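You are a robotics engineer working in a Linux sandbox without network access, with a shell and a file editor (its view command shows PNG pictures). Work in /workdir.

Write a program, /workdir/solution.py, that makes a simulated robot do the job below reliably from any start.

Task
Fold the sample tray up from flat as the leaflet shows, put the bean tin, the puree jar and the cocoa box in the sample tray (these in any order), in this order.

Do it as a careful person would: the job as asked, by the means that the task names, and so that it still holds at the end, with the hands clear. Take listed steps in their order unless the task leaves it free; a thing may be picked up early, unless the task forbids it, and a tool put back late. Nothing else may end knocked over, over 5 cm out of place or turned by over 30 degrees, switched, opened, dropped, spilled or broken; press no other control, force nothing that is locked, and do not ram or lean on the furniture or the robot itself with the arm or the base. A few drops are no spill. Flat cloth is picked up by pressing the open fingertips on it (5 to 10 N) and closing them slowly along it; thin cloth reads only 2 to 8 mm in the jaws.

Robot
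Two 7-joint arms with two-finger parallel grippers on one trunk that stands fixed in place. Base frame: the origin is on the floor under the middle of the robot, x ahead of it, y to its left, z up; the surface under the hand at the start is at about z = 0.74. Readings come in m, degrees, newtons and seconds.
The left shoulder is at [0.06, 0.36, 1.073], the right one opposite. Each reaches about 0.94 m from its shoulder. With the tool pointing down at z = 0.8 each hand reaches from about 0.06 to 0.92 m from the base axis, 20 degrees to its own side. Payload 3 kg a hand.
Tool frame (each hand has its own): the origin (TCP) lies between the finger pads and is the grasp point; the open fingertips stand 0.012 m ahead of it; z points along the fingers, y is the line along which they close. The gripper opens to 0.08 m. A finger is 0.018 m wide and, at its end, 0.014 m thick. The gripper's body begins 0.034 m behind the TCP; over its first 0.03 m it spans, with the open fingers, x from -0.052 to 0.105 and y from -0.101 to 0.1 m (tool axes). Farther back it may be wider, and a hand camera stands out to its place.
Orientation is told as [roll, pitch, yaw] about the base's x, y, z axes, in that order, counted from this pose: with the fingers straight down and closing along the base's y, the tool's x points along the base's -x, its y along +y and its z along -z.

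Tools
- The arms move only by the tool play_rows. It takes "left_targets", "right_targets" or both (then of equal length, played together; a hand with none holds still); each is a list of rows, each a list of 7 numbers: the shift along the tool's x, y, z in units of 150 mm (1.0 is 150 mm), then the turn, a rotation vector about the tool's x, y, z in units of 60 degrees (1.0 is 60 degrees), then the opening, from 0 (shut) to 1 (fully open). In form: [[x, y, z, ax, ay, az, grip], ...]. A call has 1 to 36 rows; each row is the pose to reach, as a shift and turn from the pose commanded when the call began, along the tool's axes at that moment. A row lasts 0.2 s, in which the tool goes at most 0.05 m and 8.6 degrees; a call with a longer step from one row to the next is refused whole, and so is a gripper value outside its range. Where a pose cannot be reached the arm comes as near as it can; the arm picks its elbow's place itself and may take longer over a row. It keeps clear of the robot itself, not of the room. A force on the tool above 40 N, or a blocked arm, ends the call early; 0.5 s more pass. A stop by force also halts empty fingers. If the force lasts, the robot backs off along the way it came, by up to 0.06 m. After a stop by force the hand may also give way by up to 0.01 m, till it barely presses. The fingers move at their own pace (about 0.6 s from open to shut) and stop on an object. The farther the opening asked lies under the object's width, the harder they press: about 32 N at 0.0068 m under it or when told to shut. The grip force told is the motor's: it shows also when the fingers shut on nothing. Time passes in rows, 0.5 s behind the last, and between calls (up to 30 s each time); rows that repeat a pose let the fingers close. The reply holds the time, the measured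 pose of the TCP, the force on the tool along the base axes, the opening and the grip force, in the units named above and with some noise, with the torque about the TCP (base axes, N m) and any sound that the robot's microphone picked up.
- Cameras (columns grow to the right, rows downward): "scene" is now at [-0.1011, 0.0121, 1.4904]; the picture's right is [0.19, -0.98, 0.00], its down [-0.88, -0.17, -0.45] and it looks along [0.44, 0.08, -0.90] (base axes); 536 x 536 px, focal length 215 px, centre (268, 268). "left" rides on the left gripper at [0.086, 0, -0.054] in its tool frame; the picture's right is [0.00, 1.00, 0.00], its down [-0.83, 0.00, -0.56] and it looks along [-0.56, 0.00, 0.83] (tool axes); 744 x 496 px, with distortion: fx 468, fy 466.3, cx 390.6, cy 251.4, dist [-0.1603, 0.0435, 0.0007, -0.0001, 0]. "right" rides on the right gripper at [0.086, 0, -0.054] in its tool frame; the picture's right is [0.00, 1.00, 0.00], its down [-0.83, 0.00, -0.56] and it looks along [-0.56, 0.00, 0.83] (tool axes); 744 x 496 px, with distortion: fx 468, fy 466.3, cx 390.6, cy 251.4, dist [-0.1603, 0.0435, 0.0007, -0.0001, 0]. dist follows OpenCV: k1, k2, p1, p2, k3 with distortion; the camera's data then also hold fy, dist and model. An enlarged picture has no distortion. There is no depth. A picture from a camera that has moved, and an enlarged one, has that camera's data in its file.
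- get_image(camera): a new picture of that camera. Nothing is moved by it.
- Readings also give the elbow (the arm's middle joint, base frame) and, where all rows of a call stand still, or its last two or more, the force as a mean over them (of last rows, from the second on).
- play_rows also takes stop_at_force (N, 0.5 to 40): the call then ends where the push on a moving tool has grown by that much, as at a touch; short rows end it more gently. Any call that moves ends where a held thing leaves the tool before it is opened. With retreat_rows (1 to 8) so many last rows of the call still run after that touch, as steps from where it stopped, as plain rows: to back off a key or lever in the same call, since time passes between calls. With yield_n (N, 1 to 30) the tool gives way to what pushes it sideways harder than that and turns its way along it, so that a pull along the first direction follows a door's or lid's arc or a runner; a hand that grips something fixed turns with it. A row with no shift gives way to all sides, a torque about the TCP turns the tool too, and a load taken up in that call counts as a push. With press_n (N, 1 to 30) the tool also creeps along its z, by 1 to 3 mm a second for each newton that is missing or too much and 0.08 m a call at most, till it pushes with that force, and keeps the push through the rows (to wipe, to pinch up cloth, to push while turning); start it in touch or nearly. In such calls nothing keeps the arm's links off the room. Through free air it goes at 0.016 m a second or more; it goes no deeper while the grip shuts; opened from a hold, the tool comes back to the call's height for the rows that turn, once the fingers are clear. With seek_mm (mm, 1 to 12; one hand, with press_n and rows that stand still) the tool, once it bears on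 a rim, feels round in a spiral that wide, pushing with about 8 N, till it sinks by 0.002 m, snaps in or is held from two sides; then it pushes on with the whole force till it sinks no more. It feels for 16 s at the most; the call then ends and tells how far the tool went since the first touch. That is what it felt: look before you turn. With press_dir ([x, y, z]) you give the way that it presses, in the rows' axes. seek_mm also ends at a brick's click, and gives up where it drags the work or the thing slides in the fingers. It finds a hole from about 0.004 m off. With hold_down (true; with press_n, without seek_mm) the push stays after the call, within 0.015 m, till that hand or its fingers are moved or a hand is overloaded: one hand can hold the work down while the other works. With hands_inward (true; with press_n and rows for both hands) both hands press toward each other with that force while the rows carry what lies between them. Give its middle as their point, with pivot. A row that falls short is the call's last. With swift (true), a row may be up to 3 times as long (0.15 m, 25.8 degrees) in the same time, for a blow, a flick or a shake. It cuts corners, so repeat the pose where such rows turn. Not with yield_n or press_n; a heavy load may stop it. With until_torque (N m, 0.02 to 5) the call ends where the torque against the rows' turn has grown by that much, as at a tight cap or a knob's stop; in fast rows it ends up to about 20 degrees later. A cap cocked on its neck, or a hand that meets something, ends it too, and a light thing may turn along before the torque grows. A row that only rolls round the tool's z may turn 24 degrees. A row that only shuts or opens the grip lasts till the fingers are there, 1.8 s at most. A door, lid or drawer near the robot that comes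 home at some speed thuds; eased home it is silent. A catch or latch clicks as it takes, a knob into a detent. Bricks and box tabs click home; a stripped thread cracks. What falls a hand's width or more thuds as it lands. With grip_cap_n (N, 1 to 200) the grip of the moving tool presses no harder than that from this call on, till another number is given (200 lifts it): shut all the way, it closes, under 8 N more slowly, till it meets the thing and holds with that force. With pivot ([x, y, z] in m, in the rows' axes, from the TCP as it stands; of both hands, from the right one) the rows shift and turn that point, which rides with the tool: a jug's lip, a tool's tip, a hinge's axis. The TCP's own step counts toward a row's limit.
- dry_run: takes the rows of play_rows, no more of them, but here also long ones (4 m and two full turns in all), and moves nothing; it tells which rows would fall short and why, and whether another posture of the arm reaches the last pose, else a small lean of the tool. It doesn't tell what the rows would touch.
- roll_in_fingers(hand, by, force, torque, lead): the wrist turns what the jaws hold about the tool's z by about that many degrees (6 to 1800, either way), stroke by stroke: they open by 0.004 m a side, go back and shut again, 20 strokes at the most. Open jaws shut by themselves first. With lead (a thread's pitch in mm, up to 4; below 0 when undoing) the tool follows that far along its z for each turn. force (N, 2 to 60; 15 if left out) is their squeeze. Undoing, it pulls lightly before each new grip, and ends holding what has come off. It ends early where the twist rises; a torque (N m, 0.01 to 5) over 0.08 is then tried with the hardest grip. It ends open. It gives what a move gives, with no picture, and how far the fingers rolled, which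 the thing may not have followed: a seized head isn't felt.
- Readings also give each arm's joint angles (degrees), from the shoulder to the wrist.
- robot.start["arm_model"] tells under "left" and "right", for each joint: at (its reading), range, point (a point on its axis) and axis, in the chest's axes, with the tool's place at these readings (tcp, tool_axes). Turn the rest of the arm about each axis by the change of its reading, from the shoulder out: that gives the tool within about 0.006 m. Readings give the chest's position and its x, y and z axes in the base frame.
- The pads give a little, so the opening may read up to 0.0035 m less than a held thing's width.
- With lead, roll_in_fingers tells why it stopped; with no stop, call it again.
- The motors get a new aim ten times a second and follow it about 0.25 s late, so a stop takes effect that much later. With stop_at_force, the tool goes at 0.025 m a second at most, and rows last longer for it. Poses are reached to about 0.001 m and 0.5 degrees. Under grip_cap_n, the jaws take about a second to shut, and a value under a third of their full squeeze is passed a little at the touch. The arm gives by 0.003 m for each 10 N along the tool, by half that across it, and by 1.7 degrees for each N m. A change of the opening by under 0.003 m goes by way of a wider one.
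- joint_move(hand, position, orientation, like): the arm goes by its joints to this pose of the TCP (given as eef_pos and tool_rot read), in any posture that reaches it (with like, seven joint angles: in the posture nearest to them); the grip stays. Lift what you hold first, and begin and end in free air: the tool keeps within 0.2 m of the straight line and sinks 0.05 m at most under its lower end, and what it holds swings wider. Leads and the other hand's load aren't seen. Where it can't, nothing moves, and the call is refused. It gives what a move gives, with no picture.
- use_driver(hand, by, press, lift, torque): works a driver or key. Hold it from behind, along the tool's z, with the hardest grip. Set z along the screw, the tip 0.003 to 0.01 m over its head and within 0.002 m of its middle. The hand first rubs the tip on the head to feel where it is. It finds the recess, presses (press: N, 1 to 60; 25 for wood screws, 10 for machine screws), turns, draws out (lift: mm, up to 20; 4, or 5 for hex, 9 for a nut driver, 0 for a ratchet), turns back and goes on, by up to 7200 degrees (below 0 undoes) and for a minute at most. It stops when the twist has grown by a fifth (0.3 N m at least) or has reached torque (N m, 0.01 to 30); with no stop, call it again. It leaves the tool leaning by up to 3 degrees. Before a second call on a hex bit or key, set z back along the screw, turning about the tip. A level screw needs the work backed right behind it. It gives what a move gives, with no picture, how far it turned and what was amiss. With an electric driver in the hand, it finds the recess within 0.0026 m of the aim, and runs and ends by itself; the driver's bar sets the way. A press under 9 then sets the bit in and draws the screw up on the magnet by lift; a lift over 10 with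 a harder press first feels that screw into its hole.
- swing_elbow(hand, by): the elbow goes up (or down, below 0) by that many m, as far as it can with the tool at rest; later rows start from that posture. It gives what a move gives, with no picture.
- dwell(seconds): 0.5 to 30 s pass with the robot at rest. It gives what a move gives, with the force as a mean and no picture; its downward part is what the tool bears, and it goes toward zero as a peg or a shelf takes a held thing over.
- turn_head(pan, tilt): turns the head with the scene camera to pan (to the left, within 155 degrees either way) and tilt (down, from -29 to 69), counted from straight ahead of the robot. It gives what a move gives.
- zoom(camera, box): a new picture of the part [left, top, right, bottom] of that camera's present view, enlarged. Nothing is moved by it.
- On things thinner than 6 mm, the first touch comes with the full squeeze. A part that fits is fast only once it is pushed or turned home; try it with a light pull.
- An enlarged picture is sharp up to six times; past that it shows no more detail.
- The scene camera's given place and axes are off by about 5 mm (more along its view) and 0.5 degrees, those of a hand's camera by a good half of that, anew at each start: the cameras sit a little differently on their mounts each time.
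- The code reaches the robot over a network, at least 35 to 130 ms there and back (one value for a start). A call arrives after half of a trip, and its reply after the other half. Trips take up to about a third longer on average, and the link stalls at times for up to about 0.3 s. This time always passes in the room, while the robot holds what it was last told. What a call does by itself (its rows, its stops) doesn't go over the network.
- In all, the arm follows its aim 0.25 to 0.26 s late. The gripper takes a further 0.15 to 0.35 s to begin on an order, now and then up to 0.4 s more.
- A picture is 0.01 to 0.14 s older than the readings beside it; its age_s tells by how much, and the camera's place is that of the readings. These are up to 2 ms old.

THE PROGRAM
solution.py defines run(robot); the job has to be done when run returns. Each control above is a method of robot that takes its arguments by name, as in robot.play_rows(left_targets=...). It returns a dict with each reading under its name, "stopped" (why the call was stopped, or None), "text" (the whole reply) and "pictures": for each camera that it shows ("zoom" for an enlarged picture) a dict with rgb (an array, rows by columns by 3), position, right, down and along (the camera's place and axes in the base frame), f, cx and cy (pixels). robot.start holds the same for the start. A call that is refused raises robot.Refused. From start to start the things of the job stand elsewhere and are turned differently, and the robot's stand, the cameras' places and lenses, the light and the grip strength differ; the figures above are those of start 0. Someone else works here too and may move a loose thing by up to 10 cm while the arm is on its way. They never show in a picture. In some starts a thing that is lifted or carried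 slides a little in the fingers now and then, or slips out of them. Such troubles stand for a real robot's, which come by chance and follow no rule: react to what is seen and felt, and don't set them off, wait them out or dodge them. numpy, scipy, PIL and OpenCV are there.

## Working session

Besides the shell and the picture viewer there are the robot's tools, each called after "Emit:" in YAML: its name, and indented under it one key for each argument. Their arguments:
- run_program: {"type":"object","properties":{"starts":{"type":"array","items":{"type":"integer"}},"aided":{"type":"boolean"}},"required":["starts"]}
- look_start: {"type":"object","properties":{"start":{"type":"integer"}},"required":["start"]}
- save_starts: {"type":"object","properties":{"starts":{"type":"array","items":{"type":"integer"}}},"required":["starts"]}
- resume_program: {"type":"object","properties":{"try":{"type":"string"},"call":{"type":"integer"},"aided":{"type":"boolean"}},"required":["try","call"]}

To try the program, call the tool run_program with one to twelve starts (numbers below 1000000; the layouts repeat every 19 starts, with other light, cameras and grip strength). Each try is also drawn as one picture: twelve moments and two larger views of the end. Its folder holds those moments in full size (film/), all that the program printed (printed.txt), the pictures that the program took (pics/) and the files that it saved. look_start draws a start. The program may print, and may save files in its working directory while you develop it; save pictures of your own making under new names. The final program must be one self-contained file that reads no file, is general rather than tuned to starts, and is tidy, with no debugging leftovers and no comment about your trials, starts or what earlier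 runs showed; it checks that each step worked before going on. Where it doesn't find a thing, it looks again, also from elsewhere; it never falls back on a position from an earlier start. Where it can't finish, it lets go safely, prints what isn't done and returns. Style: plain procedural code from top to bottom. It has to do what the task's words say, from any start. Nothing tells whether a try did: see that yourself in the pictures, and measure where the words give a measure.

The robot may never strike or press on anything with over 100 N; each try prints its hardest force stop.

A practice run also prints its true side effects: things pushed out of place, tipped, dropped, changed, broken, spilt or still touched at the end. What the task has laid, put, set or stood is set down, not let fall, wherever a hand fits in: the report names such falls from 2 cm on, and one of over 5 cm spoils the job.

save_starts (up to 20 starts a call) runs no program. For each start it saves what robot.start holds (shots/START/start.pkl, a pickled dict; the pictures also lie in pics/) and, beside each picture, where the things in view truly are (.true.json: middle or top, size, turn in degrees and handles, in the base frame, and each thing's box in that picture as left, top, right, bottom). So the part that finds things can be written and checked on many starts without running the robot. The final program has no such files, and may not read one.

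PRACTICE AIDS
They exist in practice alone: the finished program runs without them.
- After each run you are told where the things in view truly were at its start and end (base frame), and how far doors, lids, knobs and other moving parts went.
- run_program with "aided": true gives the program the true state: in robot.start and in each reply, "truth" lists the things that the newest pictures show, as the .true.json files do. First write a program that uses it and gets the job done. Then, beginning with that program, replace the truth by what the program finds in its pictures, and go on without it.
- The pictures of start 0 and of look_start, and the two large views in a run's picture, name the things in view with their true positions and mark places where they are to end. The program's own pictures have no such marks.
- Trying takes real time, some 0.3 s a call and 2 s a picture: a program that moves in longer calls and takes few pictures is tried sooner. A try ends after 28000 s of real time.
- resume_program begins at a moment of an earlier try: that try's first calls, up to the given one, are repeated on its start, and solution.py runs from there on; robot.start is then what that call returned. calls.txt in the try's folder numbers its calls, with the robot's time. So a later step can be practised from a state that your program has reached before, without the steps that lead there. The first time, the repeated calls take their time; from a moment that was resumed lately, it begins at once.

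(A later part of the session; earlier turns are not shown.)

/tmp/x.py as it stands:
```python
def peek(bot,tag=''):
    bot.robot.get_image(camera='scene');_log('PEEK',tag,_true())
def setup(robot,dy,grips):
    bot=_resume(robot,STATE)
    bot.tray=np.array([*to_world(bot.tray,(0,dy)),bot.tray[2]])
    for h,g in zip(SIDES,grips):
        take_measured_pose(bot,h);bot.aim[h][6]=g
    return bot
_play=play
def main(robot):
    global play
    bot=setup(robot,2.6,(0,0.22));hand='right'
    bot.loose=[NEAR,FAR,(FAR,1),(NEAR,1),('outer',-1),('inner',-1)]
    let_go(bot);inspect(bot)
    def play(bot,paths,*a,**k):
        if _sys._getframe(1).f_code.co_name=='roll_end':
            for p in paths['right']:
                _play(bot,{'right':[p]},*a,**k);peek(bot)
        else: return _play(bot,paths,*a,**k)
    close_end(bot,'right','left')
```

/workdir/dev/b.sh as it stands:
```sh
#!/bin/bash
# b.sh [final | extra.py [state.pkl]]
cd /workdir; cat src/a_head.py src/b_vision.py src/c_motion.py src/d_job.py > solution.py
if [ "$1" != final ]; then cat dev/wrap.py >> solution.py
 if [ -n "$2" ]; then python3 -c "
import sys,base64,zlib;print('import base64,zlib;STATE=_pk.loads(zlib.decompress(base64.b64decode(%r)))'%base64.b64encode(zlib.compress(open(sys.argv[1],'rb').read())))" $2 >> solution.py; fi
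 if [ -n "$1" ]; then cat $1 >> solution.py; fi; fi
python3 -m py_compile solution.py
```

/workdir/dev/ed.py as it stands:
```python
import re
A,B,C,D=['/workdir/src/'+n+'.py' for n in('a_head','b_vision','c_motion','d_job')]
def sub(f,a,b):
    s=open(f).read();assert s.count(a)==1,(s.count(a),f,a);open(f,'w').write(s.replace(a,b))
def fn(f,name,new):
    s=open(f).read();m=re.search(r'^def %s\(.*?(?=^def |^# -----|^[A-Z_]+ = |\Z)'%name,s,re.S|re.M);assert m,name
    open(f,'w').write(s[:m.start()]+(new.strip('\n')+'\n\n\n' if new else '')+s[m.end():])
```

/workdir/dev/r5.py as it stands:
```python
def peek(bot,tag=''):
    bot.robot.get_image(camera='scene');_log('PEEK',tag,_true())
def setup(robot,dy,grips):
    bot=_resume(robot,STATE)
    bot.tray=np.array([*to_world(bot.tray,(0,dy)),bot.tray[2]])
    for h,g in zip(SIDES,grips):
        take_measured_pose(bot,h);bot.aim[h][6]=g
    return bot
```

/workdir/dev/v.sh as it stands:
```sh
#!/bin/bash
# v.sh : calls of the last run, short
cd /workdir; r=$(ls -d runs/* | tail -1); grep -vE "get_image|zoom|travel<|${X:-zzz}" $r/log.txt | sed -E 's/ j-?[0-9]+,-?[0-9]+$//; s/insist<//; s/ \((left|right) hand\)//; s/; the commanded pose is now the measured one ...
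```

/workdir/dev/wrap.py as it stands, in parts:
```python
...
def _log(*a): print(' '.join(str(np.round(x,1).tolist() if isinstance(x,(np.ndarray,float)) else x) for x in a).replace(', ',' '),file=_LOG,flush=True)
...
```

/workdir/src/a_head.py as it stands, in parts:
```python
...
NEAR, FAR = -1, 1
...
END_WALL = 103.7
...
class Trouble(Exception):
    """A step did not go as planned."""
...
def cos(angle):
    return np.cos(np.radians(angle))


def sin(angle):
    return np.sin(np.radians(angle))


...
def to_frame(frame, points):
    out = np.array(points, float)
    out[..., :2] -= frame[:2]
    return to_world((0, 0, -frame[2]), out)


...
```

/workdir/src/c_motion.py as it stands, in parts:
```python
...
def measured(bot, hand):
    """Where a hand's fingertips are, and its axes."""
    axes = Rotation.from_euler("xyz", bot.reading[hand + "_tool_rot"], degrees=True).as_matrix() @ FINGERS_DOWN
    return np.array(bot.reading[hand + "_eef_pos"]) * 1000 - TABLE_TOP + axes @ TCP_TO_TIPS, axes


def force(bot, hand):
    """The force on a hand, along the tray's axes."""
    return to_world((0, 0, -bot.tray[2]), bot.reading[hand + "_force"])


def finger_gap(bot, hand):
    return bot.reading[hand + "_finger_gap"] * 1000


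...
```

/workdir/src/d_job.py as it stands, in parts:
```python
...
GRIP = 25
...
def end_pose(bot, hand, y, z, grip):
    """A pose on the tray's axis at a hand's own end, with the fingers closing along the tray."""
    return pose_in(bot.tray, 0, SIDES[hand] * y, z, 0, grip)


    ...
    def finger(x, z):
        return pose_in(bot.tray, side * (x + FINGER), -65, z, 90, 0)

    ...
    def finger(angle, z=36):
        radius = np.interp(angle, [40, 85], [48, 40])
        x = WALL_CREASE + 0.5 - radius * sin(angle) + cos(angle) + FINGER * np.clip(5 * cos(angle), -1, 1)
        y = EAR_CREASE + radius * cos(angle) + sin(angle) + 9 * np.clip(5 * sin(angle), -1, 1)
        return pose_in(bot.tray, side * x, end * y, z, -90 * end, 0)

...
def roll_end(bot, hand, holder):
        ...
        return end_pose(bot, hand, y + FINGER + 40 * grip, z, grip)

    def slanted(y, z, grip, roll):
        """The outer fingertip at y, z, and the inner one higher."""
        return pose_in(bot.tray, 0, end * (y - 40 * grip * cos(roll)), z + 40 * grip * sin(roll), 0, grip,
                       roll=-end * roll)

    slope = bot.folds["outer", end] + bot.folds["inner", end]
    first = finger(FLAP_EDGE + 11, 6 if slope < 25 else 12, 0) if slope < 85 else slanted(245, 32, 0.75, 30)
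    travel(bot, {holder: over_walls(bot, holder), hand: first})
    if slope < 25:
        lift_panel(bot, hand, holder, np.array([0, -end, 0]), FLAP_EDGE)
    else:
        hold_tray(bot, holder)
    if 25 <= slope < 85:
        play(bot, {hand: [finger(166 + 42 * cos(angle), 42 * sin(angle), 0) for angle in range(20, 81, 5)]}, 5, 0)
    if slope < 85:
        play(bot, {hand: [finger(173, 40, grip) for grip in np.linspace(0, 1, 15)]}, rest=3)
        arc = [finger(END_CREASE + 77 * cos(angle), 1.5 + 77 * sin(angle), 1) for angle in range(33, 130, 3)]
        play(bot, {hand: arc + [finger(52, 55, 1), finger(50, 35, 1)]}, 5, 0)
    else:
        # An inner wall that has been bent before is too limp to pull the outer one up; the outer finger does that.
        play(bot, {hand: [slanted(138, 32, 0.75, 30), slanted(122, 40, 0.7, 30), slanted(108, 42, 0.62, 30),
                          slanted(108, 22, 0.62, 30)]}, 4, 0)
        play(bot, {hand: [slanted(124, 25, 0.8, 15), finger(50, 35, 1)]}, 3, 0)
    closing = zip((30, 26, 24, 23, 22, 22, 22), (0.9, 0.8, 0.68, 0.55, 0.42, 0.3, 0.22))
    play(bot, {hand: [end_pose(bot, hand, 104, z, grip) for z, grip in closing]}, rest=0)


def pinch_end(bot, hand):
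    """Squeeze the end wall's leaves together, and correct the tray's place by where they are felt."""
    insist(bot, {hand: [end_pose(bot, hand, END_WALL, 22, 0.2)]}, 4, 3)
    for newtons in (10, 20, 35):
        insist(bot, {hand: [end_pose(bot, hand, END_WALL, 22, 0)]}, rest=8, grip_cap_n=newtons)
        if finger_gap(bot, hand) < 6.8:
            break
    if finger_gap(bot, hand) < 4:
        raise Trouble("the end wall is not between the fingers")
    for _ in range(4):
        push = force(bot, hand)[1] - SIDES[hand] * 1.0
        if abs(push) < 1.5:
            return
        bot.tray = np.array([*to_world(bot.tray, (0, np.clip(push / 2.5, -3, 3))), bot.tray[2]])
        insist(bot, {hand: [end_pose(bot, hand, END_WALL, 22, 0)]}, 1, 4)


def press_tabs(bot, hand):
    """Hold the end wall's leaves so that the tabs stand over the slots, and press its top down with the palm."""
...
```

```bash
cd /workdir; dev/v.sh | sed 's/lbe=\S* lfe=\S* //'
```

```text
#1 let_go<main r [1.2 -104.1 21.4] F [0.4 0.7 -0.2] g79.4 t700
#2 let_go<main r [0.8 -105.2 76.4] F [-0.2 -0.6 -0.5] g79.4 t701
INSPECT 7 [443.0 -5.5 -0.6] [88 84 87 88 40 90] TRUE [441 -2 -1.0] bw=81 fw=88 rbe=88 rfe=86 riw=66 row=48 rwt=16
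SURVEY 13 [443.0 -5.5 -0.6] box [609 -279 -46] e1,1,1 tin [410 420 0] e4,2 jar [367 -409 0] e3,1 edge [254.0 0.0 0.0] 430.0
INSPECT 16 [443.5 -5.0 -0.3] [88 83 88 89 40 90] TRUE [441 -2 -1.0] bw=81 fw=88 rbe=88 rfe=86 riw=66 row=48 rwt=16
#20 hold_tray<roll_end l [-0.2 67.9 11.4] F [0.0 -0.6 -0.3] g0.2 stopped in row 13: touch t736
#21 bear_down<hold_tray l [-0.8 67.5 11.3] F [1.6 4.9 23.1] g0.2 t738
#22 bear_down<hold_tray l [-3.3 67.6 11.4] F [-0.0 3.8 21.6] g0.2 t740
#23 roll_end<close_end r [-1.0 -111.9 46.1] F [0.5 0.0 0.7] g59.5 t746
PEEK  TRUE [440 -3 0.0] bw=83 fw=85 rbe=88 rfe=88 riw=86 row=75 rwt=21
#25 roll_end<close_end r [-1.8 -97.5 53.0] F [-0.3 0.2 0.7] g55.7 t748
PEEK  TRUE [440 -3 0.0] bw=83 fw=85 rbe=88 rfe=87 riw=84 row=68 rwt=20
#27 roll_end<close_end r [-1.1 -89.6 51.1] F [-1.0 -9.1 0.6] g58.3 t750
PEEK  TRUE [440 -3 0.0] bw=83 fw=85 rbe=88 rfe=87 riw=104 row=73 rwt=-16
#29 roll_end<close_end r [-0.7 -89.8 34.5] F [-0.9 -7.9 3.9] g53.8 t752
PEEK  TRUE [441 -2 0.0] bw=84 fw=85 rbe=90 rfe=86 riw=112 row=65
#31 roll_end<close_end r [-0.6 -91.5 32.2] F [0.3 -0.2 0.3] g64.3 t754
PEEK  TRUE [441 -2 0.0] bw=83 fw=86 rbe=88 rfe=86 riw=86 row=60 rwt=6
#33 roll_end<close_end r [-1.0 -102.7 33.6] F [0.2 0.1 0.4] g79.8 t756
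PEEK  TRUE [441 -2 0.0] bw=83 fw=86 rbe=88 rfe=86 riw=89 row=56 rwt=7
#35 roll_end<close_end r [-1.2 -102.6 28.6] F [0.2 0.8 0.0] g72.2 t757
PEEK  TRUE [441 -2 0.0] bw=83 fw=86 rbe=88 rfe=86 riw=94 row=54 rwt=8
#37 roll_end<close_end r [-1.6 -102.2 24.7] F [0.4 -0.5 0.1] g63.9 t759
PEEK  TRUE [441 -2 0.0] bw=83 fw=86 rbe=88 rfe=86 riw=97 row=55 rwt=9
#39 roll_end<close_end r [-2.0 -103.2 23.0] F [0.4 -0.6 0.0] g53.9 t760
PEEK  TRUE [441 -3 0.0] bw=83 fw=86 rbe=88 rfe=86 riw=98 row=57 rwt=9
#41 roll_end<close_end r [-1.1 -102.9 22.2] F [0.4 0.4 0.4] g43.8 t762
PEEK  TRUE [441 -3 0.0] bw=83 fw=86 rbe=88 rfe=86 riw=97 row=62 rwt=9
#43 roll_end<close_end r [-1.4 -103.3 21.2] F [1.0 -3.1 -0.2] g36.2 t763
PEEK  TRUE [441 -3 0.0] bw=83 fw=86 rbe=88 rfe=87 riw=102 row=66 rwt=4
#45 roll_end<close_end r [-1.5 -106.5 20.4] F [1.5 -8.1 0.0] g33.4 t764
PEEK  TRUE [441 -3 0.0] bw=83 fw=86 rbe=88 rfe=86 riw=122 row=63 rwt=-14
#47 roll_end<close_end r [-1.5 -106.5 20.4] F [0.2 -8.2 0.5] g33.4 t766
PEEK  TRUE [441 -3 0.0] bw=83 fw=86 rbe=88 rfe=86 riw=122 row=63 rwt=-14
DONE roll_end 48 None
#49 pinch_end r [-1.5 -106.5 20.3] F [0.9 -7.8 0.0] g33.4 t767
#50 pinch_end r [-1.5 -104.4 21.1] F [0.9 -4.6 1.5] g35.0 t770
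#51 pinch_end r [-1.4 -105.5 20.6] F [0.7 -8.9 0.9] g33.8 t772
#52 pinch_end r [-1.4 -105.5 20.5] F [1.1 -8.1 0.6] g33.8 t774
#53 pinch_end r [-1.5 -105.6 18.9] F [-1.5 -7.8 0.5] g32.3 t776
#54 pinch_end r [-1.9 -104.9 18.3] F [-0.6 -4.2 -0.2] g31.3 t778
#55 pinch_end r [-2.0 -103.8 18.2] F [1.1 -2.4 0.3] g31.3 t780
#56 press_tabs r [-1.9 -103.9 17.9] F [-3.4 -7.3 7.5] g31.4 t782
#57 press_tabs r [-1.6 -103.4 17.1] F [-1.6 -4.4 5.1] g31.9 t785
#58 press_tabs r [-1.3 -102.7 16.8] F [-3.9 -3.9 10.5] g32.0 t786
#59 press_tabs r [-1.1 -102.9 16.7] F [-6.4 -4.5 14.0] g32.0 t788
#60 press_tabs r [-1.0 -103.0 16.7] F [-4.2 -5.7 18.1] g31.9 t790
#61 press_tabs r [-0.7 -103.1 16.6] F [-5.8 -5.9 23.2] g31.9 t792
#62 press_tabs r [-0.6 -103.3 16.1] F [-5.6 -6.6 22.9] g31.9 t794
#63 press_tabs r [-0.4 -103.5 16.0] F [-6.9 -4.7 26.2] g31.9 t795
#64 press_tabs r [-0.3 -103.5 16.0] F [-7.2 -6.7 31.0] g31.9 t797
#65 press_tabs r [-0.2 -103.5 16.0] F [-7.6 -7.3 30.0] g31.9 t798
#66 press_tabs r [0.1 -103.2 16.1] F [-8.0 -4.7 29.9] g31.9 t799
#67 press_tabs r [0.2 -103.3 16.1] F [-8.3 -5.5 27.9] g31.9 t800
#68 press_tabs r [0.3 -103.3 16.0] F [-4.6 -3.8 27.4] g31.9 t802
#69 press_tabs r [0.3 -103.3 16.0] F [-5.3 -4.6 28.3] g31.9 t803
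#70 press_tabs r [0.3 -103.6 16.1] F [2.8 1.1 4.2] g31.4 t805
#71 pinch_end r [-2.0 -103.9 17.9] F [0.9 -1.5 0.1] g31.5 t807
#72 pinch_end r [-1.6 -103.7 18.4] F [0.7 -3.1 0.4] g31.6 t809
#73 pinch_end r [-1.7 -103.9 18.1] F [0.7 -4.0 0.8] g31.4 t812
#74 pinch_end r [-1.7 -103.9 18.1] F [1.5 -3.1 0.4] g31.3 t814
#75 pinch_end r [-1.0 -103.0 19.4] F [1.5 -1.3 -0.1] g31.3 t816
#76 press_tabs r [-1.0 -103.0 16.8] F [-1.1 -5.4 -0.4] g31.3 t818
#77 press_tabs r [-1.0 -103.2 16.6] F [-1.4 -4.6 4.6] g31.5 t822
#78 press_tabs r [-0.9 -103.3 16.4] F [-2.0 -1.9 7.4] g31.5 t823
#79 press_tabs r [-0.8 -103.3 16.4] F [-3.3 -5.1 12.9] g31.5 t825
#80 press_tabs r [-0.6 -103.3 16.3] F [-5.1 -4.6 19.0] g31.5 t827
#81 press_tabs r [-0.4 -103.3 16.3] F [-5.8 -5.9 21.4] g31.5 t829
#82 press_tabs r [-0.3 -103.4 16.3] F [-5.9 -7.2 24.2] g31.5 t830
#83 press_tabs r [-0.1 -103.6 16.1] F [-4.4 -3.1 24.4] g31.5 t832
#84 press_tabs r [-0.0 -103.7 16.1] F [-5.2 -5.2 28.2] g31.5 t833
#85 press_tabs r [-0.0 -103.7 16.1] F [-4.0 -6.0 27.2] g31.5 t835
#86 press_tabs r [0.1 -103.7 16.0] F [-4.9 -2.8 26.7] g31.5 t836
#87 press_tabs r [0.4 -103.8 15.8] F [-4.5 -3.0 27.9] g31.5 t837
#88 press_tabs r [0.5 -103.9 15.7] F [-5.2 -3.4 29.7] g31.5 t838
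#89 press_tabs r [0.6 -103.9 15.6] F [-5.5 -3.2 30.0] g31.5 t840
#90 press_tabs r [0.5 -104.1 15.8] F [2.8 2.7 3.2] g31.7 t842
#91 pinch_end r [-1.9 -103.4 18.1] F [2.6 -2.7 -0.8] g31.6 t844
#92 pinch_end r [-2.1 -103.4 18.0] F [1.6 -2.1 0.6] g31.5 t846
#93 pinch_end r [-1.4 -103.3 18.1] F [-0.6 -2.8 0.5] g31.1 t848
#94 pinch_end r [-1.4 -103.3 18.2] F [3.2 -3.0 -0.1] g31.1 t851
#95 pinch_end r [-1.5 -102.6 18.6] F [1.4 -1.2 -0.8] g31.1 t852
#96 press_tabs r [-0.8 -102.8 16.6] F [-0.8 -3.8 1.1] g31.1 t854
#97 press_tabs r [-0.7 -103.3 16.3] F [1.7 -2.0 2.7] g31.2 t857
#98 press_tabs r [-0.7 -103.2 16.2] F [-1.2 -3.4 8.6] g31.4 t859
#99 press_tabs r [-0.6 -103.1 16.2] F [-1.1 -4.7 11.4] g31.4 t861
#100 press_tabs r [-0.5 -103.1 16.1] F [-2.9 -7.4 19.8] g31.4 t862
#101 press_tabs r [-0.2 -102.9 16.0] F [-4.0 -7.9 22.3] g31.4 t864
#102 press_tabs r [-0.1 -102.8 16.0] F [-5.5 -5.5 24.4] g31.4 t866
#103 press_tabs r [-0.0 -102.8 15.9] F [-4.8 -6.7 25.0] g31.4 t867
#104 press_tabs r [0.1 -102.9 15.9] F [-2.1 -7.3 26.0] g31.4 t868
#105 press_tabs r [0.2 -102.9 15.8] F [-4.2 -6.9 29.4] g31.4 t870
#106 press_tabs r [0.2 -102.9 15.8] F [-3.5 -6.9 28.7] g31.4 t871
#107 press_tabs r [0.3 -103.0 15.8] F [-3.1 -5.2 28.7] g31.4 t872
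#108 press_tabs r [0.3 -103.0 15.7] F [-2.9 -4.4 28.0] g31.4 t874
#109 press_tabs r [0.1 -103.1 15.8] F [-5.2 -4.7 29.6] g31.4 t875
#110 press_tabs r [-0.0 -103.0 16.0] F [1.7 -1.3 2.9] g31.4 t877
#111 pinch_end r [-0.7 -102.5 18.6] F [-1.5 -1.5 -0.4] g31.8 t879
#112 pinch_end r [-0.3 -102.5 18.7] F [0.1 -2.9 -0.5] g31.8 t881
#113 pinch_end r [-0.4 -102.5 18.9] F [0.0 -3.1 0.3] g31.4 t884
#114 pinch_end r [-0.4 -102.4 18.9] F [0.9 -2.8 0.5] g31.4 t886
#115 pinch_end r [-0.9 -102.3 20.2] F [1.3 -0.2 -1.2] g31.4 t888
#116 press_tabs r [-0.7 -102.2 16.3] F [0.5 -3.8 -0.5] g31.4 t890
#117 press_tabs r [-0.6 -102.4 16.2] F [2.3 -1.2 -0.9] g31.5 t893
#118 press_tabs r [-0.6 -102.5 16.1] F [1.3 0.3 1.5] g31.5 t895
#119 press_tabs r [-0.6 -102.4 16.0] F [-0.5 -3.8 8.0] g31.5 t897
#120 press_tabs r [-0.5 -102.4 16.0] F [-1.4 -4.7 11.3] g31.6 t898
#121 press_tabs r [-0.4 -102.4 15.9] F [-3.0 -4.9 19.1] g31.6 t900
#122 press_tabs r [-0.3 -102.4 15.8] F [-3.6 -5.5 20.9] g31.6 t902
#123 press_tabs r [-0.2 -102.9 15.8] F [-1.4 -6.4 27.0] g31.6 t904
#124 press_tabs r [-0.2 -102.9 15.8] F [-3.5 -6.6 26.9] g31.6 t905
#125 press_tabs r [-0.1 -102.9 15.7] F [-3.0 -3.5 26.6] g31.6 t907
#126 press_tabs r [-0.1 -102.9 15.7] F [-2.1 -3.5 25.5] g31.6 t908
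#127 press_tabs r [0.0 -103.0 15.6] F [-2.6 -3.5 28.1] g31.6 t909
#128 press_tabs r [0.1 -103.1 15.5] F [-5.3 -4.9 31.1] g31.6 t910
#129 press_tabs r [0.1 -103.1 15.5] F [-4.7 -5.8 29.6] g31.6 t912
#130 press_tabs r [-1.4 -103.3 15.9] F [2.3 2.3 0.1] g31.5 t914
#131 pinch_end r [-1.1 -103.3 19.9] F [1.8 -0.4 0.5] g31.5 t916
#132 pinch_end r [-1.0 -103.3 19.9] F [0.0 0.0 -0.3] g31.5 t918
#133 pinch_end r [-1.0 -103.5 20.3] F [2.1 0.0 0.4] g31.4 t920
#134 pinch_end r [-1.1 -103.5 20.3] F [2.1 0.9 -0.6] g31.4 t923
#135 pinch_end r [-1.2 -103.3 20.4] F [2.4 -3.5 1.1] g31.4 t924
#136 pinch_end r [-1.0 -102.5 20.4] F [1.6 -1.5 -0.6] g31.4 t926
#137 press_tabs r [-0.8 -102.6 16.3] F [-0.1 -4.7 0.1] g31.3 t928
#138 press_tabs r [-0.8 -102.8 16.1] F [-0.1 -1.9 -0.4] g31.4 t931
#139 press_tabs r [-0.7 -102.9 16.0] F [0.3 -2.2 4.7] g31.4 t932
#140 press_tabs r [-0.6 -102.8 16.0] F [-1.7 -4.9 8.6] g31.4 t934
#141 press_tabs r [-0.6 -102.6 15.8] F [-0.2 -6.0 14.4] g31.4 t936
#142 press_tabs r [-0.5 -102.6 15.8] F [-2.3 -3.5 16.0] g31.4 t938
#143 press_tabs r [-0.4 -102.7 15.9] F [-4.6 -7.8 21.9] g31.4 t940
#144 press_tabs r [-0.3 -102.6 15.8] F [-5.7 -8.8 24.8] g32.0 t941
#145 press_tabs r [-0.1 -102.7 15.8] F [-7.0 -7.4 27.1] g32.0 t943
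#146 press_tabs r [-0.0 -102.7 15.7] F [-6.2 -6.4 25.9] g32.0 t944
#147 press_tabs r [-0.0 -102.7 15.7] F [-3.9 -7.2 28.6] g32.0 t946
#148 press_tabs r [0.1 -102.7 15.6] F [-4.4 -7.0 28.5] g32.0 t947
#149 press_tabs r [0.3 -102.5 15.6] F [-3.3 -6.6 28.9] g32.0 t948
#150 press_tabs r [0.3 -102.4 15.6] F [-4.6 -6.7 28.1] g32.0 t949
#151 press_tabs r [-0.8 -102.7 15.6] F [2.2 1.3 0.2] g31.4 t952
#152 pinch_end r [-1.1 -102.5 20.4] F [-0.4 0.3 -0.5] g31.4 t953
#153 pinch_end r [-1.0 -102.5 20.5] F [0.4 0.2 -0.6] g31.4 t956
#154 pinch_end r [-1.0 -102.8 20.7] F [1.1 -0.7 0.6] g31.3 t958
#155 pinch_end r [-1.0 -102.8 20.8] F [1.8 -0.1 0.9] g31.3 t960
#156 press_tabs r [-0.7 -102.4 16.5] F [-0.3 -3.7 -0.2] g31.3 t962
#157 press_tabs r [-0.8 -102.8 16.2] F [0.6 0.0 0.0] g31.4 t965
#158 press_tabs r [-0.7 -102.9 16.1] F [-0.5 -0.3 2.8] g31.4 t967
#159 press_tabs r [-0.5 -103.1 16.0] F [-1.2 -3.0 8.3] g31.4 t969
#160 press_tabs r [-0.4 -103.0 15.9] F [-1.9 -2.9 13.5] g31.4 t971
#161 press_tabs r [-0.3 -102.9 15.8] F [-3.1 -5.8 16.9] g31.4 t972
#162 press_tabs r [-0.2 -103.0 15.7] F [-5.3 -5.4 22.0] g31.4 t974
#163 press_tabs r [-0.1 -103.1 15.6] F [-6.4 -3.0 23.4] g31.4 t976
#164 press_tabs r [0.0 -103.1 15.6] F [-6.0 -6.3 26.6] g31.4 t977
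#165 press_tabs r [0.1 -103.1 15.5] F [-4.2 -3.3 24.8] g31.4 t979
#166 press_tabs r [0.2 -103.2 15.4] F [-4.6 -3.9 27.3] g31.4 t980
#167 press_tabs r [0.3 -103.2 15.3] F [-5.1 -4.8 30.8] g31.4 t981
#168 press_tabs r [0.3 -103.3 15.3] F [-4.9 -4.4 30.6] g31.4 t983
#169 press_tabs r [0.4 -103.3 15.2] F [-5.5 -4.0 28.5] g31.4 t984
#170 press_tabs r [-0.3 -103.9 15.6] F [2.3 2.7 -0.3] g31.3 t986
DONE press_tabs 170 None
#171 let_go<close_end r [-1.1 -105.2 16.4] F [1.0 0.6 1.7] g79.9 t989
#172 let_go<close_end r [-1.0 -104.9 69.7] F [-0.4 0.5 0.0] g79.9 t990
INSPECT 177 [442.5 -6.0 -0.3] [86 88 88 89 31 120] TRUE [440 -3 0.0] bw=86 fw=85 rbe=86 rfe=85 riw=76 row=49 rwt=3
END 177 cpu 5.5 wall 18:38:02 from 18:32:43
```

```bash
cd /workdir; cat > /tmp/e.py <<'E'
import sys;sys.path.insert(0,'dev')
from ed import *
sub(D,"slanted(245, 32, 0.75, 30)","slanted(225, 38, 0.5, 35)")
sub(D,'''        play(bot, {hand: [slanted(138, 32, 0.75, 30), slanted(122, 40, 0.7, 30), slanted(108, 42, 0.62, 30),
                          slanted(108, 22, 0.62, 30)]}, 4, 0)
        play(bot, {hand: [slanted(124, 25, 0.8, 15), finger(50, 35, 1)]}, 3, 0)
    closing = zip((30, 26, 24, 23, 22, 22, 22), (0.9, 0.8, 0.68, 0.55, 0.42, 0.3, 0.22))
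    play(bot, {hand: [end_pose(bot, hand, 104, z, grip) for z, grip in closing]}, rest=0)
''','''        play(bot, {hand: [slanted(130, 38, 0.5, 35), slanted(108, 38, 0.5, 35), slanted(108, 22, 0.5, 20)]}, 3, 0)
        closing = zip((109, 110, 111, 112), (0.45, 0.39, 0.31, 0.22), (15, 10, 5, 0))
        play(bot, {hand: [slanted(y, 22, grip, roll) for y, grip, roll in closing]}, rest=0)
''')
sub(D,'''finger(50, 35, 1)]}, 5, 0)
''','''finger(50, 35, 1)]}, 5, 0)
        closing = zip((30, 26, 24, 23, 22, 22, 22), (0.9, 0.8, 0.68, 0.55, 0.42, 0.3, 0.22))
        play(bot, {hand: [end_pose(bot, hand, 104, z, grip) for z, grip in closing]}, rest=0)
''')
sub(D,'''    if finger_gap(bot, hand) < 4:
        raise Trouble("the end wall is not between the fingers")''','''    if not 4 < finger_gap(bot, hand) < 16:
        raise Trouble("the end wall is not folded between the fingers")''')
E
python3 /tmp/e.py; dev/b.sh /tmp/x.py runs/047_start25/state305.pkl
```

```text
(no output)
```

Emit:
resume_program:
  try: "047_start25"
  call: 334
  aided: true

```text
start 25: the program ran to its end; ended at 864 s after 92 calls; force stops 0; side effects: none; picture: runs/051_start25/film.png
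truly, at the start (base frame, m): sample tray middle [0.439, 0.051, 0.741], turned -125.0 degrees; bean tin middle [0.406, 0.418, 0.765], turned 130.0 degrees; sample tray inside top [0.443, 0.049, 0.742], turned -125.0 degrees; puree jar middle [0.317, -0.173, 0.764], turned 150.0 degrees; cocoa box middle [0.573, -0.136, 0.763], turned 43.0 degrees; sample tray left inner wall middle [0.552, 0.211, 0.741], turned to 0.0 degrees (shut 90.0, open 0.0); sample tray left wall top middle [0.535, 0.186, 0.741], turned to 0.0 degrees (shut 90.0, open 0.0); sample tray left front ear middle [0.44, 0.214, 0.741], turned to 0.0 degrees (shut 90.0, open 0.0); sample tray left outer wall middle [0.517, 0.161, 0.741], turned to 0.0 degrees (shut 90.0, open 0.0); sample tray left back ear middle [0.592, 0.106, 0.741], turned to 0.0 degrees (shut 90.0, open 0.0); sample tray right back ear middle [0.439, -0.111, 0.741], turned to 0.0 degrees (shut 90.0, open 0.0); leaflet middle [0.802, -0.025, 0.873], turned -94.0 degrees; sample tray front wall middle [0.362, 0.106, 0.741], turned to 0.0 degrees (shut 90.0, open 0.0); sample tray back wall middle [0.517, -0.003, 0.741], turned to 0.0 degrees (shut 90.0, open 0.0); sample tray right outer wall middle [0.362, -0.058, 0.741], turned to 0.0 degrees (shut 90.0, open 0.0); sample tray right wall top middle [0.344, -0.084, 0.741], turned to 0.0 degrees (shut 90.0, open 0.0)
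truly, at the end (base frame, m): sample tray middle [0.441, -0.003, 0.741], turned -90.0 degrees; bean tin middle [0.406, 0.418, 0.765], turned 130.0 degrees; sample tray inside top [0.445, -0.003, 0.742], turned -90.0 degrees; puree jar middle [0.364, -0.41, 0.764], turned 150.0 degrees; cocoa box middle [0.608, -0.28, 0.763], turned 43.0 degrees; sample tray right wall top middle [0.44, -0.107, 0.798], turned to 86.3 degrees (shut 90.0, open 0.0); sample tray back wall middle [0.51, -0.004, 0.769], turned to 84.6 degrees (shut 90.0, open 0.0); sample tray front wall middle [0.372, -0.003, 0.769], turned to 84.6 degrees (shut 90.0, open 0.0); sample tray left back ear middle [0.481, 0.101, 0.771], turned to 87.9 degrees (shut 90.0, open 0.0); sample tray left front ear middle [0.403, 0.101, 0.771], turned to 88.5 degrees (shut 90.0, open 0.0); sample tray right inner wall middle [0.44, -0.104, 0.77], turned to 93.0 degrees (shut 90.0, open 0.0); sample tray right outer wall middle [0.44, -0.109, 0.77], turned to 89.5 degrees (shut 90.0, open 0.0); sample tray right back ear middle [0.479, -0.107, 0.771], turned to 89.5 degrees (shut 90.0, open 0.0); sample tray right front ear middle [0.401, -0.106, 0.771], turned to 89.5 degrees (shut 90.0, open 0.0); sample tray left outer wall middle [0.442, 0.131, 0.741], turned to 0.1 degrees (shut 90.0, open 0.0); sample tray left wall top middle [0.442, 0.162, 0.741], turned to 0.5 degrees (shut 90.0, open 0.0)
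truly, parts that move: sample tray left inner wall turns from 90 (shut) to 0 (open) degrees: 0 at the start, 0 to 0 on the way, -0 at the end; sample tray left wall top turns from 90 (shut) to 0 (open) degrees: 0 at the start, 0 to 0.5 on the way, 0.5 at the end; sample tray left front ear turns from 90 (shut) to 0 (open) degrees: 0 at the start, 0 to 88.6 on the way, 88.5 at the end; sample tray left outer wall turns from 90 (shut) to 0 (open) degrees: 0 at the start, 0 to 0.2 on the way, 0.1 at the end; sample tray left back ear turns from 90 (shut) to 0 (open) degrees: 0 at the start, 0 to 88 on the way, 87.9 at the end; sample tray right back ear turns from 90 (shut) to 0 (open) degrees: 0 at the start, 0 to 104.4 on the way, 89.5 at the end; sample tray front wall turns from 90 (shut) to 0 (open) degrees: 0 at the start, 0 to 88.6 on the way, 84.6 at the end; sample tray back wall turns from 90 (shut) to 0 (open) degrees: 0 at the start, 0 to 84.6 on the way, 84.6 at the end
```

```bash
cd /workdir; X="press_tabs|SURVEY" dev/v.sh | sed 's/lbe=\S* lfe=\S* //' | head -50; python3 dev/press.py 051
```

```text
#1 let_go<main r [1.2 -104.1 21.4] F [0.4 0.7 -0.2] g79.4 t700
#2 let_go<main r [0.8 -105.2 76.4] F [-0.2 -0.6 -0.5] g79.4 t701
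INSPECT 7 [443.0 -5.5 -0.6] [88 83 88 88 40 90] TRUE [441 -2 -1.0] bw=81 fw=88 rbe=88 rfe=86 riw=66 row=48 rwt=16
INSPECT 16 [443.0 -5.5 -0.3] [88 84 88 88 40 91] TRUE [441 -2 -1.0] bw=81 fw=88 rbe=88 rfe=86 riw=66 row=48 rwt=16
#20 hold_tray<roll_end l [-0.2 68.7 11.6] F [-0.4 0.8 -0.2] g0.0 stopped in row 13: touch t735
#21 bear_down<hold_tray l [-1.7 68.3 11.2] F [0.9 5.2 23.4] g0.0 t737
#22 roll_end<close_end r [-0.4 -112.6 49.3] F [0.2 -1.0 3.6] g39.8 t744
PEEK  TRUE [440 -3 -1.0] bw=83 fw=86 rbe=104 rfe=89 riw=85 row=81 rwt=23
#24 roll_end<close_end r [-1.1 -91.0 48.8] F [1.1 -1.2 1.5] g39.8 t746
PEEK  TRUE [440 -3 -1.0] bw=82 fw=86 rbe=89 rfe=89 riw=82 row=85 rwt=20
#26 roll_end<close_end r [0.6 -88.9 26.9] F [-0.3 0.7 -0.1] g39.8 t749
PEEK  TRUE [441 -3 -1.0] bw=83 fw=85 rbe=89 rfe=89 riw=110 row=87 rwt=24
#28 roll_end<close_end r [-0.1 -91.0 25.1] F [-1.1 0.8 0.9] g36.1 t751
PEEK  TRUE [441 -3 -1.0] bw=83 fw=85 rbe=89 rfe=89 riw=114 row=88 rwt=26
#30 roll_end<close_end r [0.2 -94.4 23.1] F [1.6 0.5 1.0] g31.2 t752
PEEK  TRUE [441 -3 -1.0] bw=83 fw=86 rbe=90 rfe=90 riw=122 row=90 rwt=28
#32 roll_end<close_end r [-0.2 -98.4 21.4] F [0.7 1.1 0.6] g24.5 t754
PEEK  TRUE [441 -3 -1.0] bw=83 fw=86 rbe=90 rfe=90 riw=129 row=90 rwt=32
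#34 roll_end<close_end r [-0.6 -102.9 20.0] F [-0.4 1.2 0.4] g17.9 t755
PEEK  TRUE [441 -3 -1.0] bw=83 fw=86 rbe=90 rfe=90 riw=128 row=90 rwt=44
DONE roll_end 35 None
#36 pinch_end r [-1.0 -103.0 19.8] F [0.5 1.7 0.9] g16.6 t757
#37 pinch_end r [-1.5 -101.9 19.9] F [-0.6 4.5 0.1] g6.0 t760
#38 pinch_end r [-1.4 -104.1 19.9] F [-3.1 0.2 0.3] g6.0 t762
#54 pinch_end r [-0.1 -104.1 20.0] F [0.1 0.6 -0.7] g16.6 t790
#55 pinch_end r [-1.0 -104.4 19.6] F [2.3 -2.7 0.1] g5.9 t794
#56 pinch_end r [-1.2 -103.6 19.6] F [1.0 -3.0 -0.4] g5.8 t796
#57 pinch_end r [-1.1 -102.8 20.0] F [-1.2 0.5 -1.3] g5.8 t798
#73 pinch_end r [-1.4 -103.6 21.0] F [-0.0 1.6 0.7] g16.3 t826
#74 pinch_end r [-0.9 -103.2 21.2] F [1.4 3.3 0.0] g6.0 t830
#75 pinch_end r [-0.9 -104.8 21.2] F [0.4 -1.6 3.1] g6.0 t832
#86 let_go<close_end r [-0.6 -103.6 13.1] F [0.1 -1.0 4.0] g79.9 t853
#87 let_go<close_end r [1.3 -102.1 66.9] F [-0.6 -0.4 0.5] g79.9 t854
INSPECT 92 [443.0 -5.6 -0.6] [86 86 88 90 90 29] TRUE [441 -3 0.0] bw=85 fw=85 rbe=90 rfe=90 riw=93 row=90 rwt=86
END 92 cpu 5.3 wall 18:44:11 from 18:40:17
== 051_start25
#36r n18 pinch y104.1 Fy-0.2 g6.0 | light y104.2 Fy-1.9 g6.6 | end x0.7 y103.3 z13.7 F-5.5,3.7,27.3 g8.0 
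#54r n19 pinch y102.8 Fy-0.5 g5.8 | light y102.3 Fy0.2 g7.3 | end x1.3 y102.3 z13.8 F-3.6,4.1,32.8 g7.2 
#73r n13 pinch y104.8 Fy1.6 g6.0 | light y104.8 Fy2.2 g6.2 | end x0.3 y103.9 z12.7 F-3.7,6.2,23.3 g7.5 CLICK2@z12.7,F23.3
     [441 -3 0.0] bw=85  riw=93 row=90 rwt=86
```

```bash
cd /workdir; cat >> dev/r5.py <<'E'
def tabpos(bot,hand='right',cams=('scene','right')):
    for n in('outer wall','wall top','inner wall'):_S['T'].pop(f'sample tray {hand} {n}',None)
    for c in cams:bot.robot.get_image(camera=c)
    a,b,c=[_S['T'].get(f'sample tray {hand} {n}',{}).get('now',np.nan) for n in('outer wall','wall top','inner wall')]
    y=106+57*cos(a)+4.5*cos(a+b)+55.5*cos(a+b+c);z=1.5+57*sin(a)+4.5*sin(a+b)+55.5*sin(a+b+c)
    _log('TAB',np.array([a,b,c]),'y%.2f z%.2f'%(y,z))
E
cp dev/r5.py /tmp/x.py; cat >> /tmp/x.py <<'E'
_insist=insist
def insist(bot,*a,**k):
    _insist(bot,*a,**k)
    if measured(bot,'right')[0][2]<17.5 and force(bot,'right')[2]>9: tabpos(bot)
def main(robot):
    bot=setup(robot,2.6,(0,0.22));hand='right'
    bot.loose=[NEAR,FAR,(FAR,1),(NEAR,1),('outer',-1),('inner',-1)]
    press_tabs(bot,hand);tabpos(bot);_log(_S['T']['sample tray right inner wall'])
E
dev/b.sh /tmp/x.py runs/047_start25/state305.pkl
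```

```text
(no output)
```

Emit:
resume_program:
  try: "047_start25"
  call: 334
  aided: true

```text
start 25: the program ran to its end; ended at 758 s after 60 calls; force stops 0; side effects: sample tray right side is still touched; sample tray right inner is still touched; sample tray front is still touched; sample tray back is still touched; sample tray right roll is still touched; picture: runs/052_start25/film.png
truly, at the start (base frame, m): sample tray middle [0.439, 0.051, 0.741], turned -125.0 degrees; bean tin middle [0.406, 0.418, 0.765], turned 130.0 degrees; sample tray inside top [0.443, 0.049, 0.742], turned -125.0 degrees; puree jar middle [0.317, -0.173, 0.764], turned 150.0 degrees; cocoa box middle [0.573, -0.136, 0.763], turned 43.0 degrees; sample tray left inner wall middle [0.552, 0.211, 0.741], turned to 0.0 degrees (shut 90.0, open 0.0); sample tray left wall top middle [0.535, 0.186, 0.741], turned to 0.0 degrees (shut 90.0, open 0.0); sample tray left front ear middle [0.44, 0.214, 0.741], turned to 0.0 degrees (shut 90.0, open 0.0); sample tray left outer wall middle [0.517, 0.161, 0.741], turned to 0.0 degrees (shut 90.0, open 0.0); sample tray left back ear middle [0.592, 0.106, 0.741], turned to 0.0 degrees (shut 90.0, open 0.0); sample tray right back ear middle [0.439, -0.111, 0.741], turned to 0.0 degrees (shut 90.0, open 0.0); leaflet middle [0.802, -0.025, 0.873], turned -94.0 degrees; sample tray front wall middle [0.362, 0.106, 0.741], turned to 0.0 degrees (shut 90.0, open 0.0); sample tray back wall middle [0.517, -0.003, 0.741], turned to 0.0 degrees (shut 90.0, open 0.0); sample tray right outer wall middle [0.362, -0.058, 0.741], turned to 0.0 degrees (shut 90.0, open 0.0); sample tray right wall top middle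 [0.344, -0.084, 0.741], turned to 0.0 degrees (shut 90.0, open 0.0)
truly, at the end (base frame, m): sample tray middle [0.443, -0.002, 0.741], turned -91.0 degrees; bean tin middle [0.406, 0.418, 0.765], turned 130.0 degrees; sample tray inside top [0.447, -0.002, 0.742], turned -91.0 degrees; puree jar middle [0.364, -0.41, 0.764], turned 150.0 degrees; sample tray right outer wall middle [0.441, -0.107, 0.77], turned to 90.2 degrees (shut 90.0, open 0.0); sample tray right inner wall middle [0.441, -0.102, 0.77], turned to 92.1 degrees (shut 90.0, open 0.0); sample tray right wall top middle [0.441, -0.105, 0.798], turned to 87.6 degrees (shut 90.0, open 0.0); sample tray right front ear middle [0.402, -0.104, 0.77], turned to 89.7 degrees (shut 90.0, open 0.0); sample tray left front ear middle [0.405, 0.103, 0.77], turned to 88.6 degrees (shut 90.0, open 0.0); sample tray left back ear middle [0.484, 0.102, 0.771], turned to 88.0 degrees (shut 90.0, open 0.0); sample tray left outer wall middle [0.445, 0.133, 0.741], turned to 0.1 degrees (shut 90.0, open 0.0); sample tray front wall middle [0.374, 0.0, 0.769], turned to 85.3 degrees (shut 90.0, open 0.0); sample tray back wall middle [0.511, -0.003, 0.769], turned to 84.6 degrees (shut 90.0, open 0.0); sample tray left inner wall middle [0.446, 0.194, 0.741], turned to -0.0 degrees (shut 90.0, open 0.0); leaflet middle [0.802, -0.025, 0.873], turned -94.0 degrees
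truly, parts that move: sample tray left inner wall turns from 90 (shut) to 0 (open) degrees: 0 at the start, 0 to 0 on the way, -0 at the end; sample tray left wall top turns from 90 (shut) to 0 (open) degrees: 0 at the start, 0 to 0 on the way, 0 at the end; sample tray left front ear turns from 90 (shut) to 0 (open) degrees: 0 at the start, 0 to 88.6 on the way, 88.6 at the end; sample tray left outer wall turns from 90 (shut) to 0 (open) degrees: 0 at the start, 0 to 0.1 on the way, 0.1 at the end; sample tray left back ear turns from 90 (shut) to 0 (open) degrees: 0 at the start, 0 to 88 on the way, 88 at the end; sample tray right back ear turns from 90 (shut) to 0 (open) degrees: 0 at the start, 0 to 0 on the way, 0 at the end; sample tray front wall turns from 90 (shut) to 0 (open) degrees: 0 at the start, 0 to 87.6 on the way, 85.3 at the end; sample tray back wall turns from 90 (shut) to 0 (open) degrees: 0 at the start, 0 to 84.6 on the way, 84.6 at the end
```

```bash
cd /workdir; C=400 dev/v.sh | grep -B1 -E "^TAB|^\{" | grep -v "^--" | sed -E 's/^#[0-9]+ \S+ r //; s/ t[0-9]+$//' | paste - - | head -40
```

```text
[-0.1 -104.7 15.1] F [0.3 -2.7 12.3] g7.2	TAB [90.3 57.7 121.4] y101.30 z5.39
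[0.1 -104.7 14.6] F [-2.3 -2.2 16.5] g7.7	TAB [90.0 66.6 112.6] y101.10 z4.79
[0.4 -104.4 13.9] F [-4.0 -3.8 19.7] g7.6	TAB [90.0 73.8 105.0] y100.52 z4.27
[0.4 -104.5 13.8] F [-1.7 -4.6 19.3] g7.6	TAB [89.9 73.8 104.9] y100.42 z4.28
[0.4 -104.5 13.8] F [-6.9 -4.9 25.4] g7.6	TAB [90.0 73.9 104.9] y100.51 z4.26
[0.5 -104.4 13.8] F [-4.5 -6.6 27.6] g7.7	TAB [90.0 73.8 105.0] y100.52 z4.27
[0.6 -104.4 13.8] F [-5.0 -5.8 29.7] g8.0	TAB [90.0 73.9 104.9] y100.51 z4.26
[0.6 -104.4 13.8] F [-4.4 -4.4 28.0] g8.0	TAB [90.0 73.9 104.9] y100.51 z4.26
[0.6 -104.5 13.8] F [-4.3 -3.0 28.2] g8.0	TAB [89.8 74.1 104.7] y100.52 z4.26
[0.7 -104.5 13.8] F [-4.5 -2.9 31.4] g8.0	TAB [89.7 74.2 104.6] y100.52 z4.27
[0.8 -104.4 13.8] F [-7.4 -5.8 31.9] g8.0	TAB [90.0 73.9 104.8] y100.42 z4.26
[-0.2 -105.7 14.4] F [-1.6 -3.2 12.7] g6.8	TAB [90.0 67.5 112.5] y101.84 z4.72
[-0.1 -105.5 14.2] F [-2.9 -4.5 13.3] g6.9	TAB [90.0 69.9 110.1] y101.77 z4.55
[0.1 -104.4 12.7] F [-4.3 -1.3 15.2] g12.2 heard: click click	TAB [90.4 87.4 92.1] y101.01 z3.17
DONE press_tabs 58 None	TAB [90.2 87.6 92.1] y101.21 z3.17
{'name': 'sample tray right inner wall' 'centre': [0.441 -0.102 0.77] 'handles': [[0.441 -0.102 0.75]] 'moves': 'turns' 'axis': [-1.0 0.02 0.0] 'pivot': [0.441 -0.102 0.798] 'now': 92.1 'shut_open': [90.0 0.0]}	
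```

```bash
cd /workdir; cat > /tmp/e.py <<'E'
import sys;sys.path.insert(0,'dev')
from ed import *
fn(D,'press_tabs','''
def press_tabs(bot, hand):
    """Press the end wall's top down with the palm, and draw the inner wall outward till its tabs drop in the slots."""
    for newtons in (20, 26, 15, 30):
        pinch_end(bot, hand)
        # The jaws are ajar, so that the outer finger does not take up the palm's push.
        y, z, grip = END_WALL - 1.5, 14.5, 0.12
        insist(bot, {hand: [end_pose(bot, hand, y, 22, grip), end_pose(bot, hand, y, 16.5, grip)]}, 2, 3,
               grip_cap_n=GRIP)
        for _ in range(30):
            if bot.clicks >= 2 or measured(bot, hand)[0] is None:
                break
            insist(bot, {hand: [end_pose(bot, hand, y, z, grip)]}, 0.5, 1)
            upward = force(bot, hand)[2]
            y += 0.6 * (upward > newtons - 5)
            z -= np.clip((newtons - upward) / 6, -1, 1.8)
            if y > END_WALL + 9:
                break
        tips = to_frame(bot.tray, measured(bot, hand)[0])
        insist(bot, {hand: [end_pose(bot, hand, abs(tips[1]), tips[2] + 0.5, grip)]}, 2, 2)
        if bot.clicks >= 2:
            return
''')
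E
python3 /tmp/e.py; dev/b.sh /tmp/x.py runs/047_start25/state305.pkl
```

```text
(no output)
```

Emit:
resume_program:
  try: "047_start25"
  call: 334
  aided: true

```text
start 25: the program ran to its end; ended at 892 s after 278 calls; force stops 0; side effects: sample tray right side is still touched; sample tray right inner is still touched; sample tray front is still touched; sample tray back is still touched; sample tray right roll is still touched; picture: runs/053_start25/film.png
truly, at the start (base frame, m): sample tray middle [0.439, 0.051, 0.741], turned -125.0 degrees; bean tin middle [0.406, 0.418, 0.765], turned 130.0 degrees; sample tray inside top [0.443, 0.049, 0.742], turned -125.0 degrees; puree jar middle [0.317, -0.173, 0.764], turned 150.0 degrees; cocoa box middle [0.573, -0.136, 0.763], turned 43.0 degrees; sample tray left inner wall middle [0.552, 0.211, 0.741], turned to 0.0 degrees (shut 90.0, open 0.0); sample tray left wall top middle [0.535, 0.186, 0.741], turned to 0.0 degrees (shut 90.0, open 0.0); sample tray left front ear middle [0.44, 0.214, 0.741], turned to 0.0 degrees (shut 90.0, open 0.0); sample tray left outer wall middle [0.517, 0.161, 0.741], turned to 0.0 degrees (shut 90.0, open 0.0); sample tray left back ear middle [0.592, 0.106, 0.741], turned to 0.0 degrees (shut 90.0, open 0.0); sample tray right back ear middle [0.439, -0.111, 0.741], turned to 0.0 degrees (shut 90.0, open 0.0); leaflet middle [0.802, -0.025, 0.873], turned -94.0 degrees; sample tray front wall middle [0.362, 0.106, 0.741], turned to 0.0 degrees (shut 90.0, open 0.0); sample tray back wall middle [0.517, -0.003, 0.741], turned to 0.0 degrees (shut 90.0, open 0.0); sample tray right outer wall middle [0.362, -0.058, 0.741], turned to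 0.0 degrees (shut 90.0, open 0.0); sample tray right wall top middle [0.344, -0.084, 0.741], turned to 0.0 degrees (shut 90.0, open 0.0)
truly, at the end (base frame, m): sample tray middle [0.444, -0.002, 0.741], turned -90.0 degrees; bean tin middle [0.406, 0.418, 0.765], turned 130.0 degrees; sample tray inside top [0.448, -0.002, 0.742], turned -90.0 degrees; puree jar middle [0.364, -0.41, 0.764], turned 150.0 degrees; sample tray right outer wall middle [0.443, -0.108, 0.77], turned to 89.9 degrees (shut 90.0, open 0.0); sample tray right inner wall middle [0.443, -0.101, 0.771], turned to 101.7 degrees (shut 90.0, open 0.0); sample tray right wall top middle [0.443, -0.105, 0.799], turned to 74.3 degrees (shut 90.0, open 0.0); sample tray right front ear middle [0.404, -0.105, 0.77], turned to 89.6 degrees (shut 90.0, open 0.0); sample tray left front ear middle [0.406, 0.103, 0.77], turned to 88.5 degrees (shut 90.0, open 0.0); sample tray left back ear middle [0.484, 0.102, 0.771], turned to 87.9 degrees (shut 90.0, open 0.0); sample tray left outer wall middle [0.445, 0.133, 0.741], turned to 0.1 degrees (shut 90.0, open 0.0); sample tray front wall middle [0.375, -0.001, 0.769], turned to 85.3 degrees (shut 90.0, open 0.0); sample tray back wall middle [0.513, -0.002, 0.769], turned to 84.0 degrees (shut 90.0, open 0.0); sample tray left inner wall middle [0.445, 0.194, 0.741], turned to -0.1 degrees (shut 90.0, open 0.0); leaflet middle [0.802, -0.025, 0.873], turned -94.0 degrees
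truly, parts that move: sample tray left inner wall turns from 90 (shut) to 0 (open) degrees: 0 at the start, -0.1 to 0 on the way, -0.1 at the end; sample tray left wall top turns from 90 (shut) to 0 (open) degrees: 0 at the start, 0 to 0 on the way, 0 at the end; sample tray left front ear turns from 90 (shut) to 0 (open) degrees: 0 at the start, 0 to 88.6 on the way, 88.5 at the end; sample tray left outer wall turns from 90 (shut) to 0 (open) degrees: 0 at the start, 0 to 0.1 on the way, 0.1 at the end; sample tray left back ear turns from 90 (shut) to 0 (open) degrees: 0 at the start, 0 to 88 on the way, 87.9 at the end; sample tray right back ear turns from 90 (shut) to 0 (open) degrees: 0 at the start, 0 to 0 on the way, 0 at the end; sample tray front wall turns from 90 (shut) to 0 (open) degrees: 0 at the start, 0 to 87.6 on the way, 85.3 at the end; sample tray back wall turns from 90 (shut) to 0 (open) degrees: 0 at the start, 0 to 84.1 on the way, 84 at the end
```

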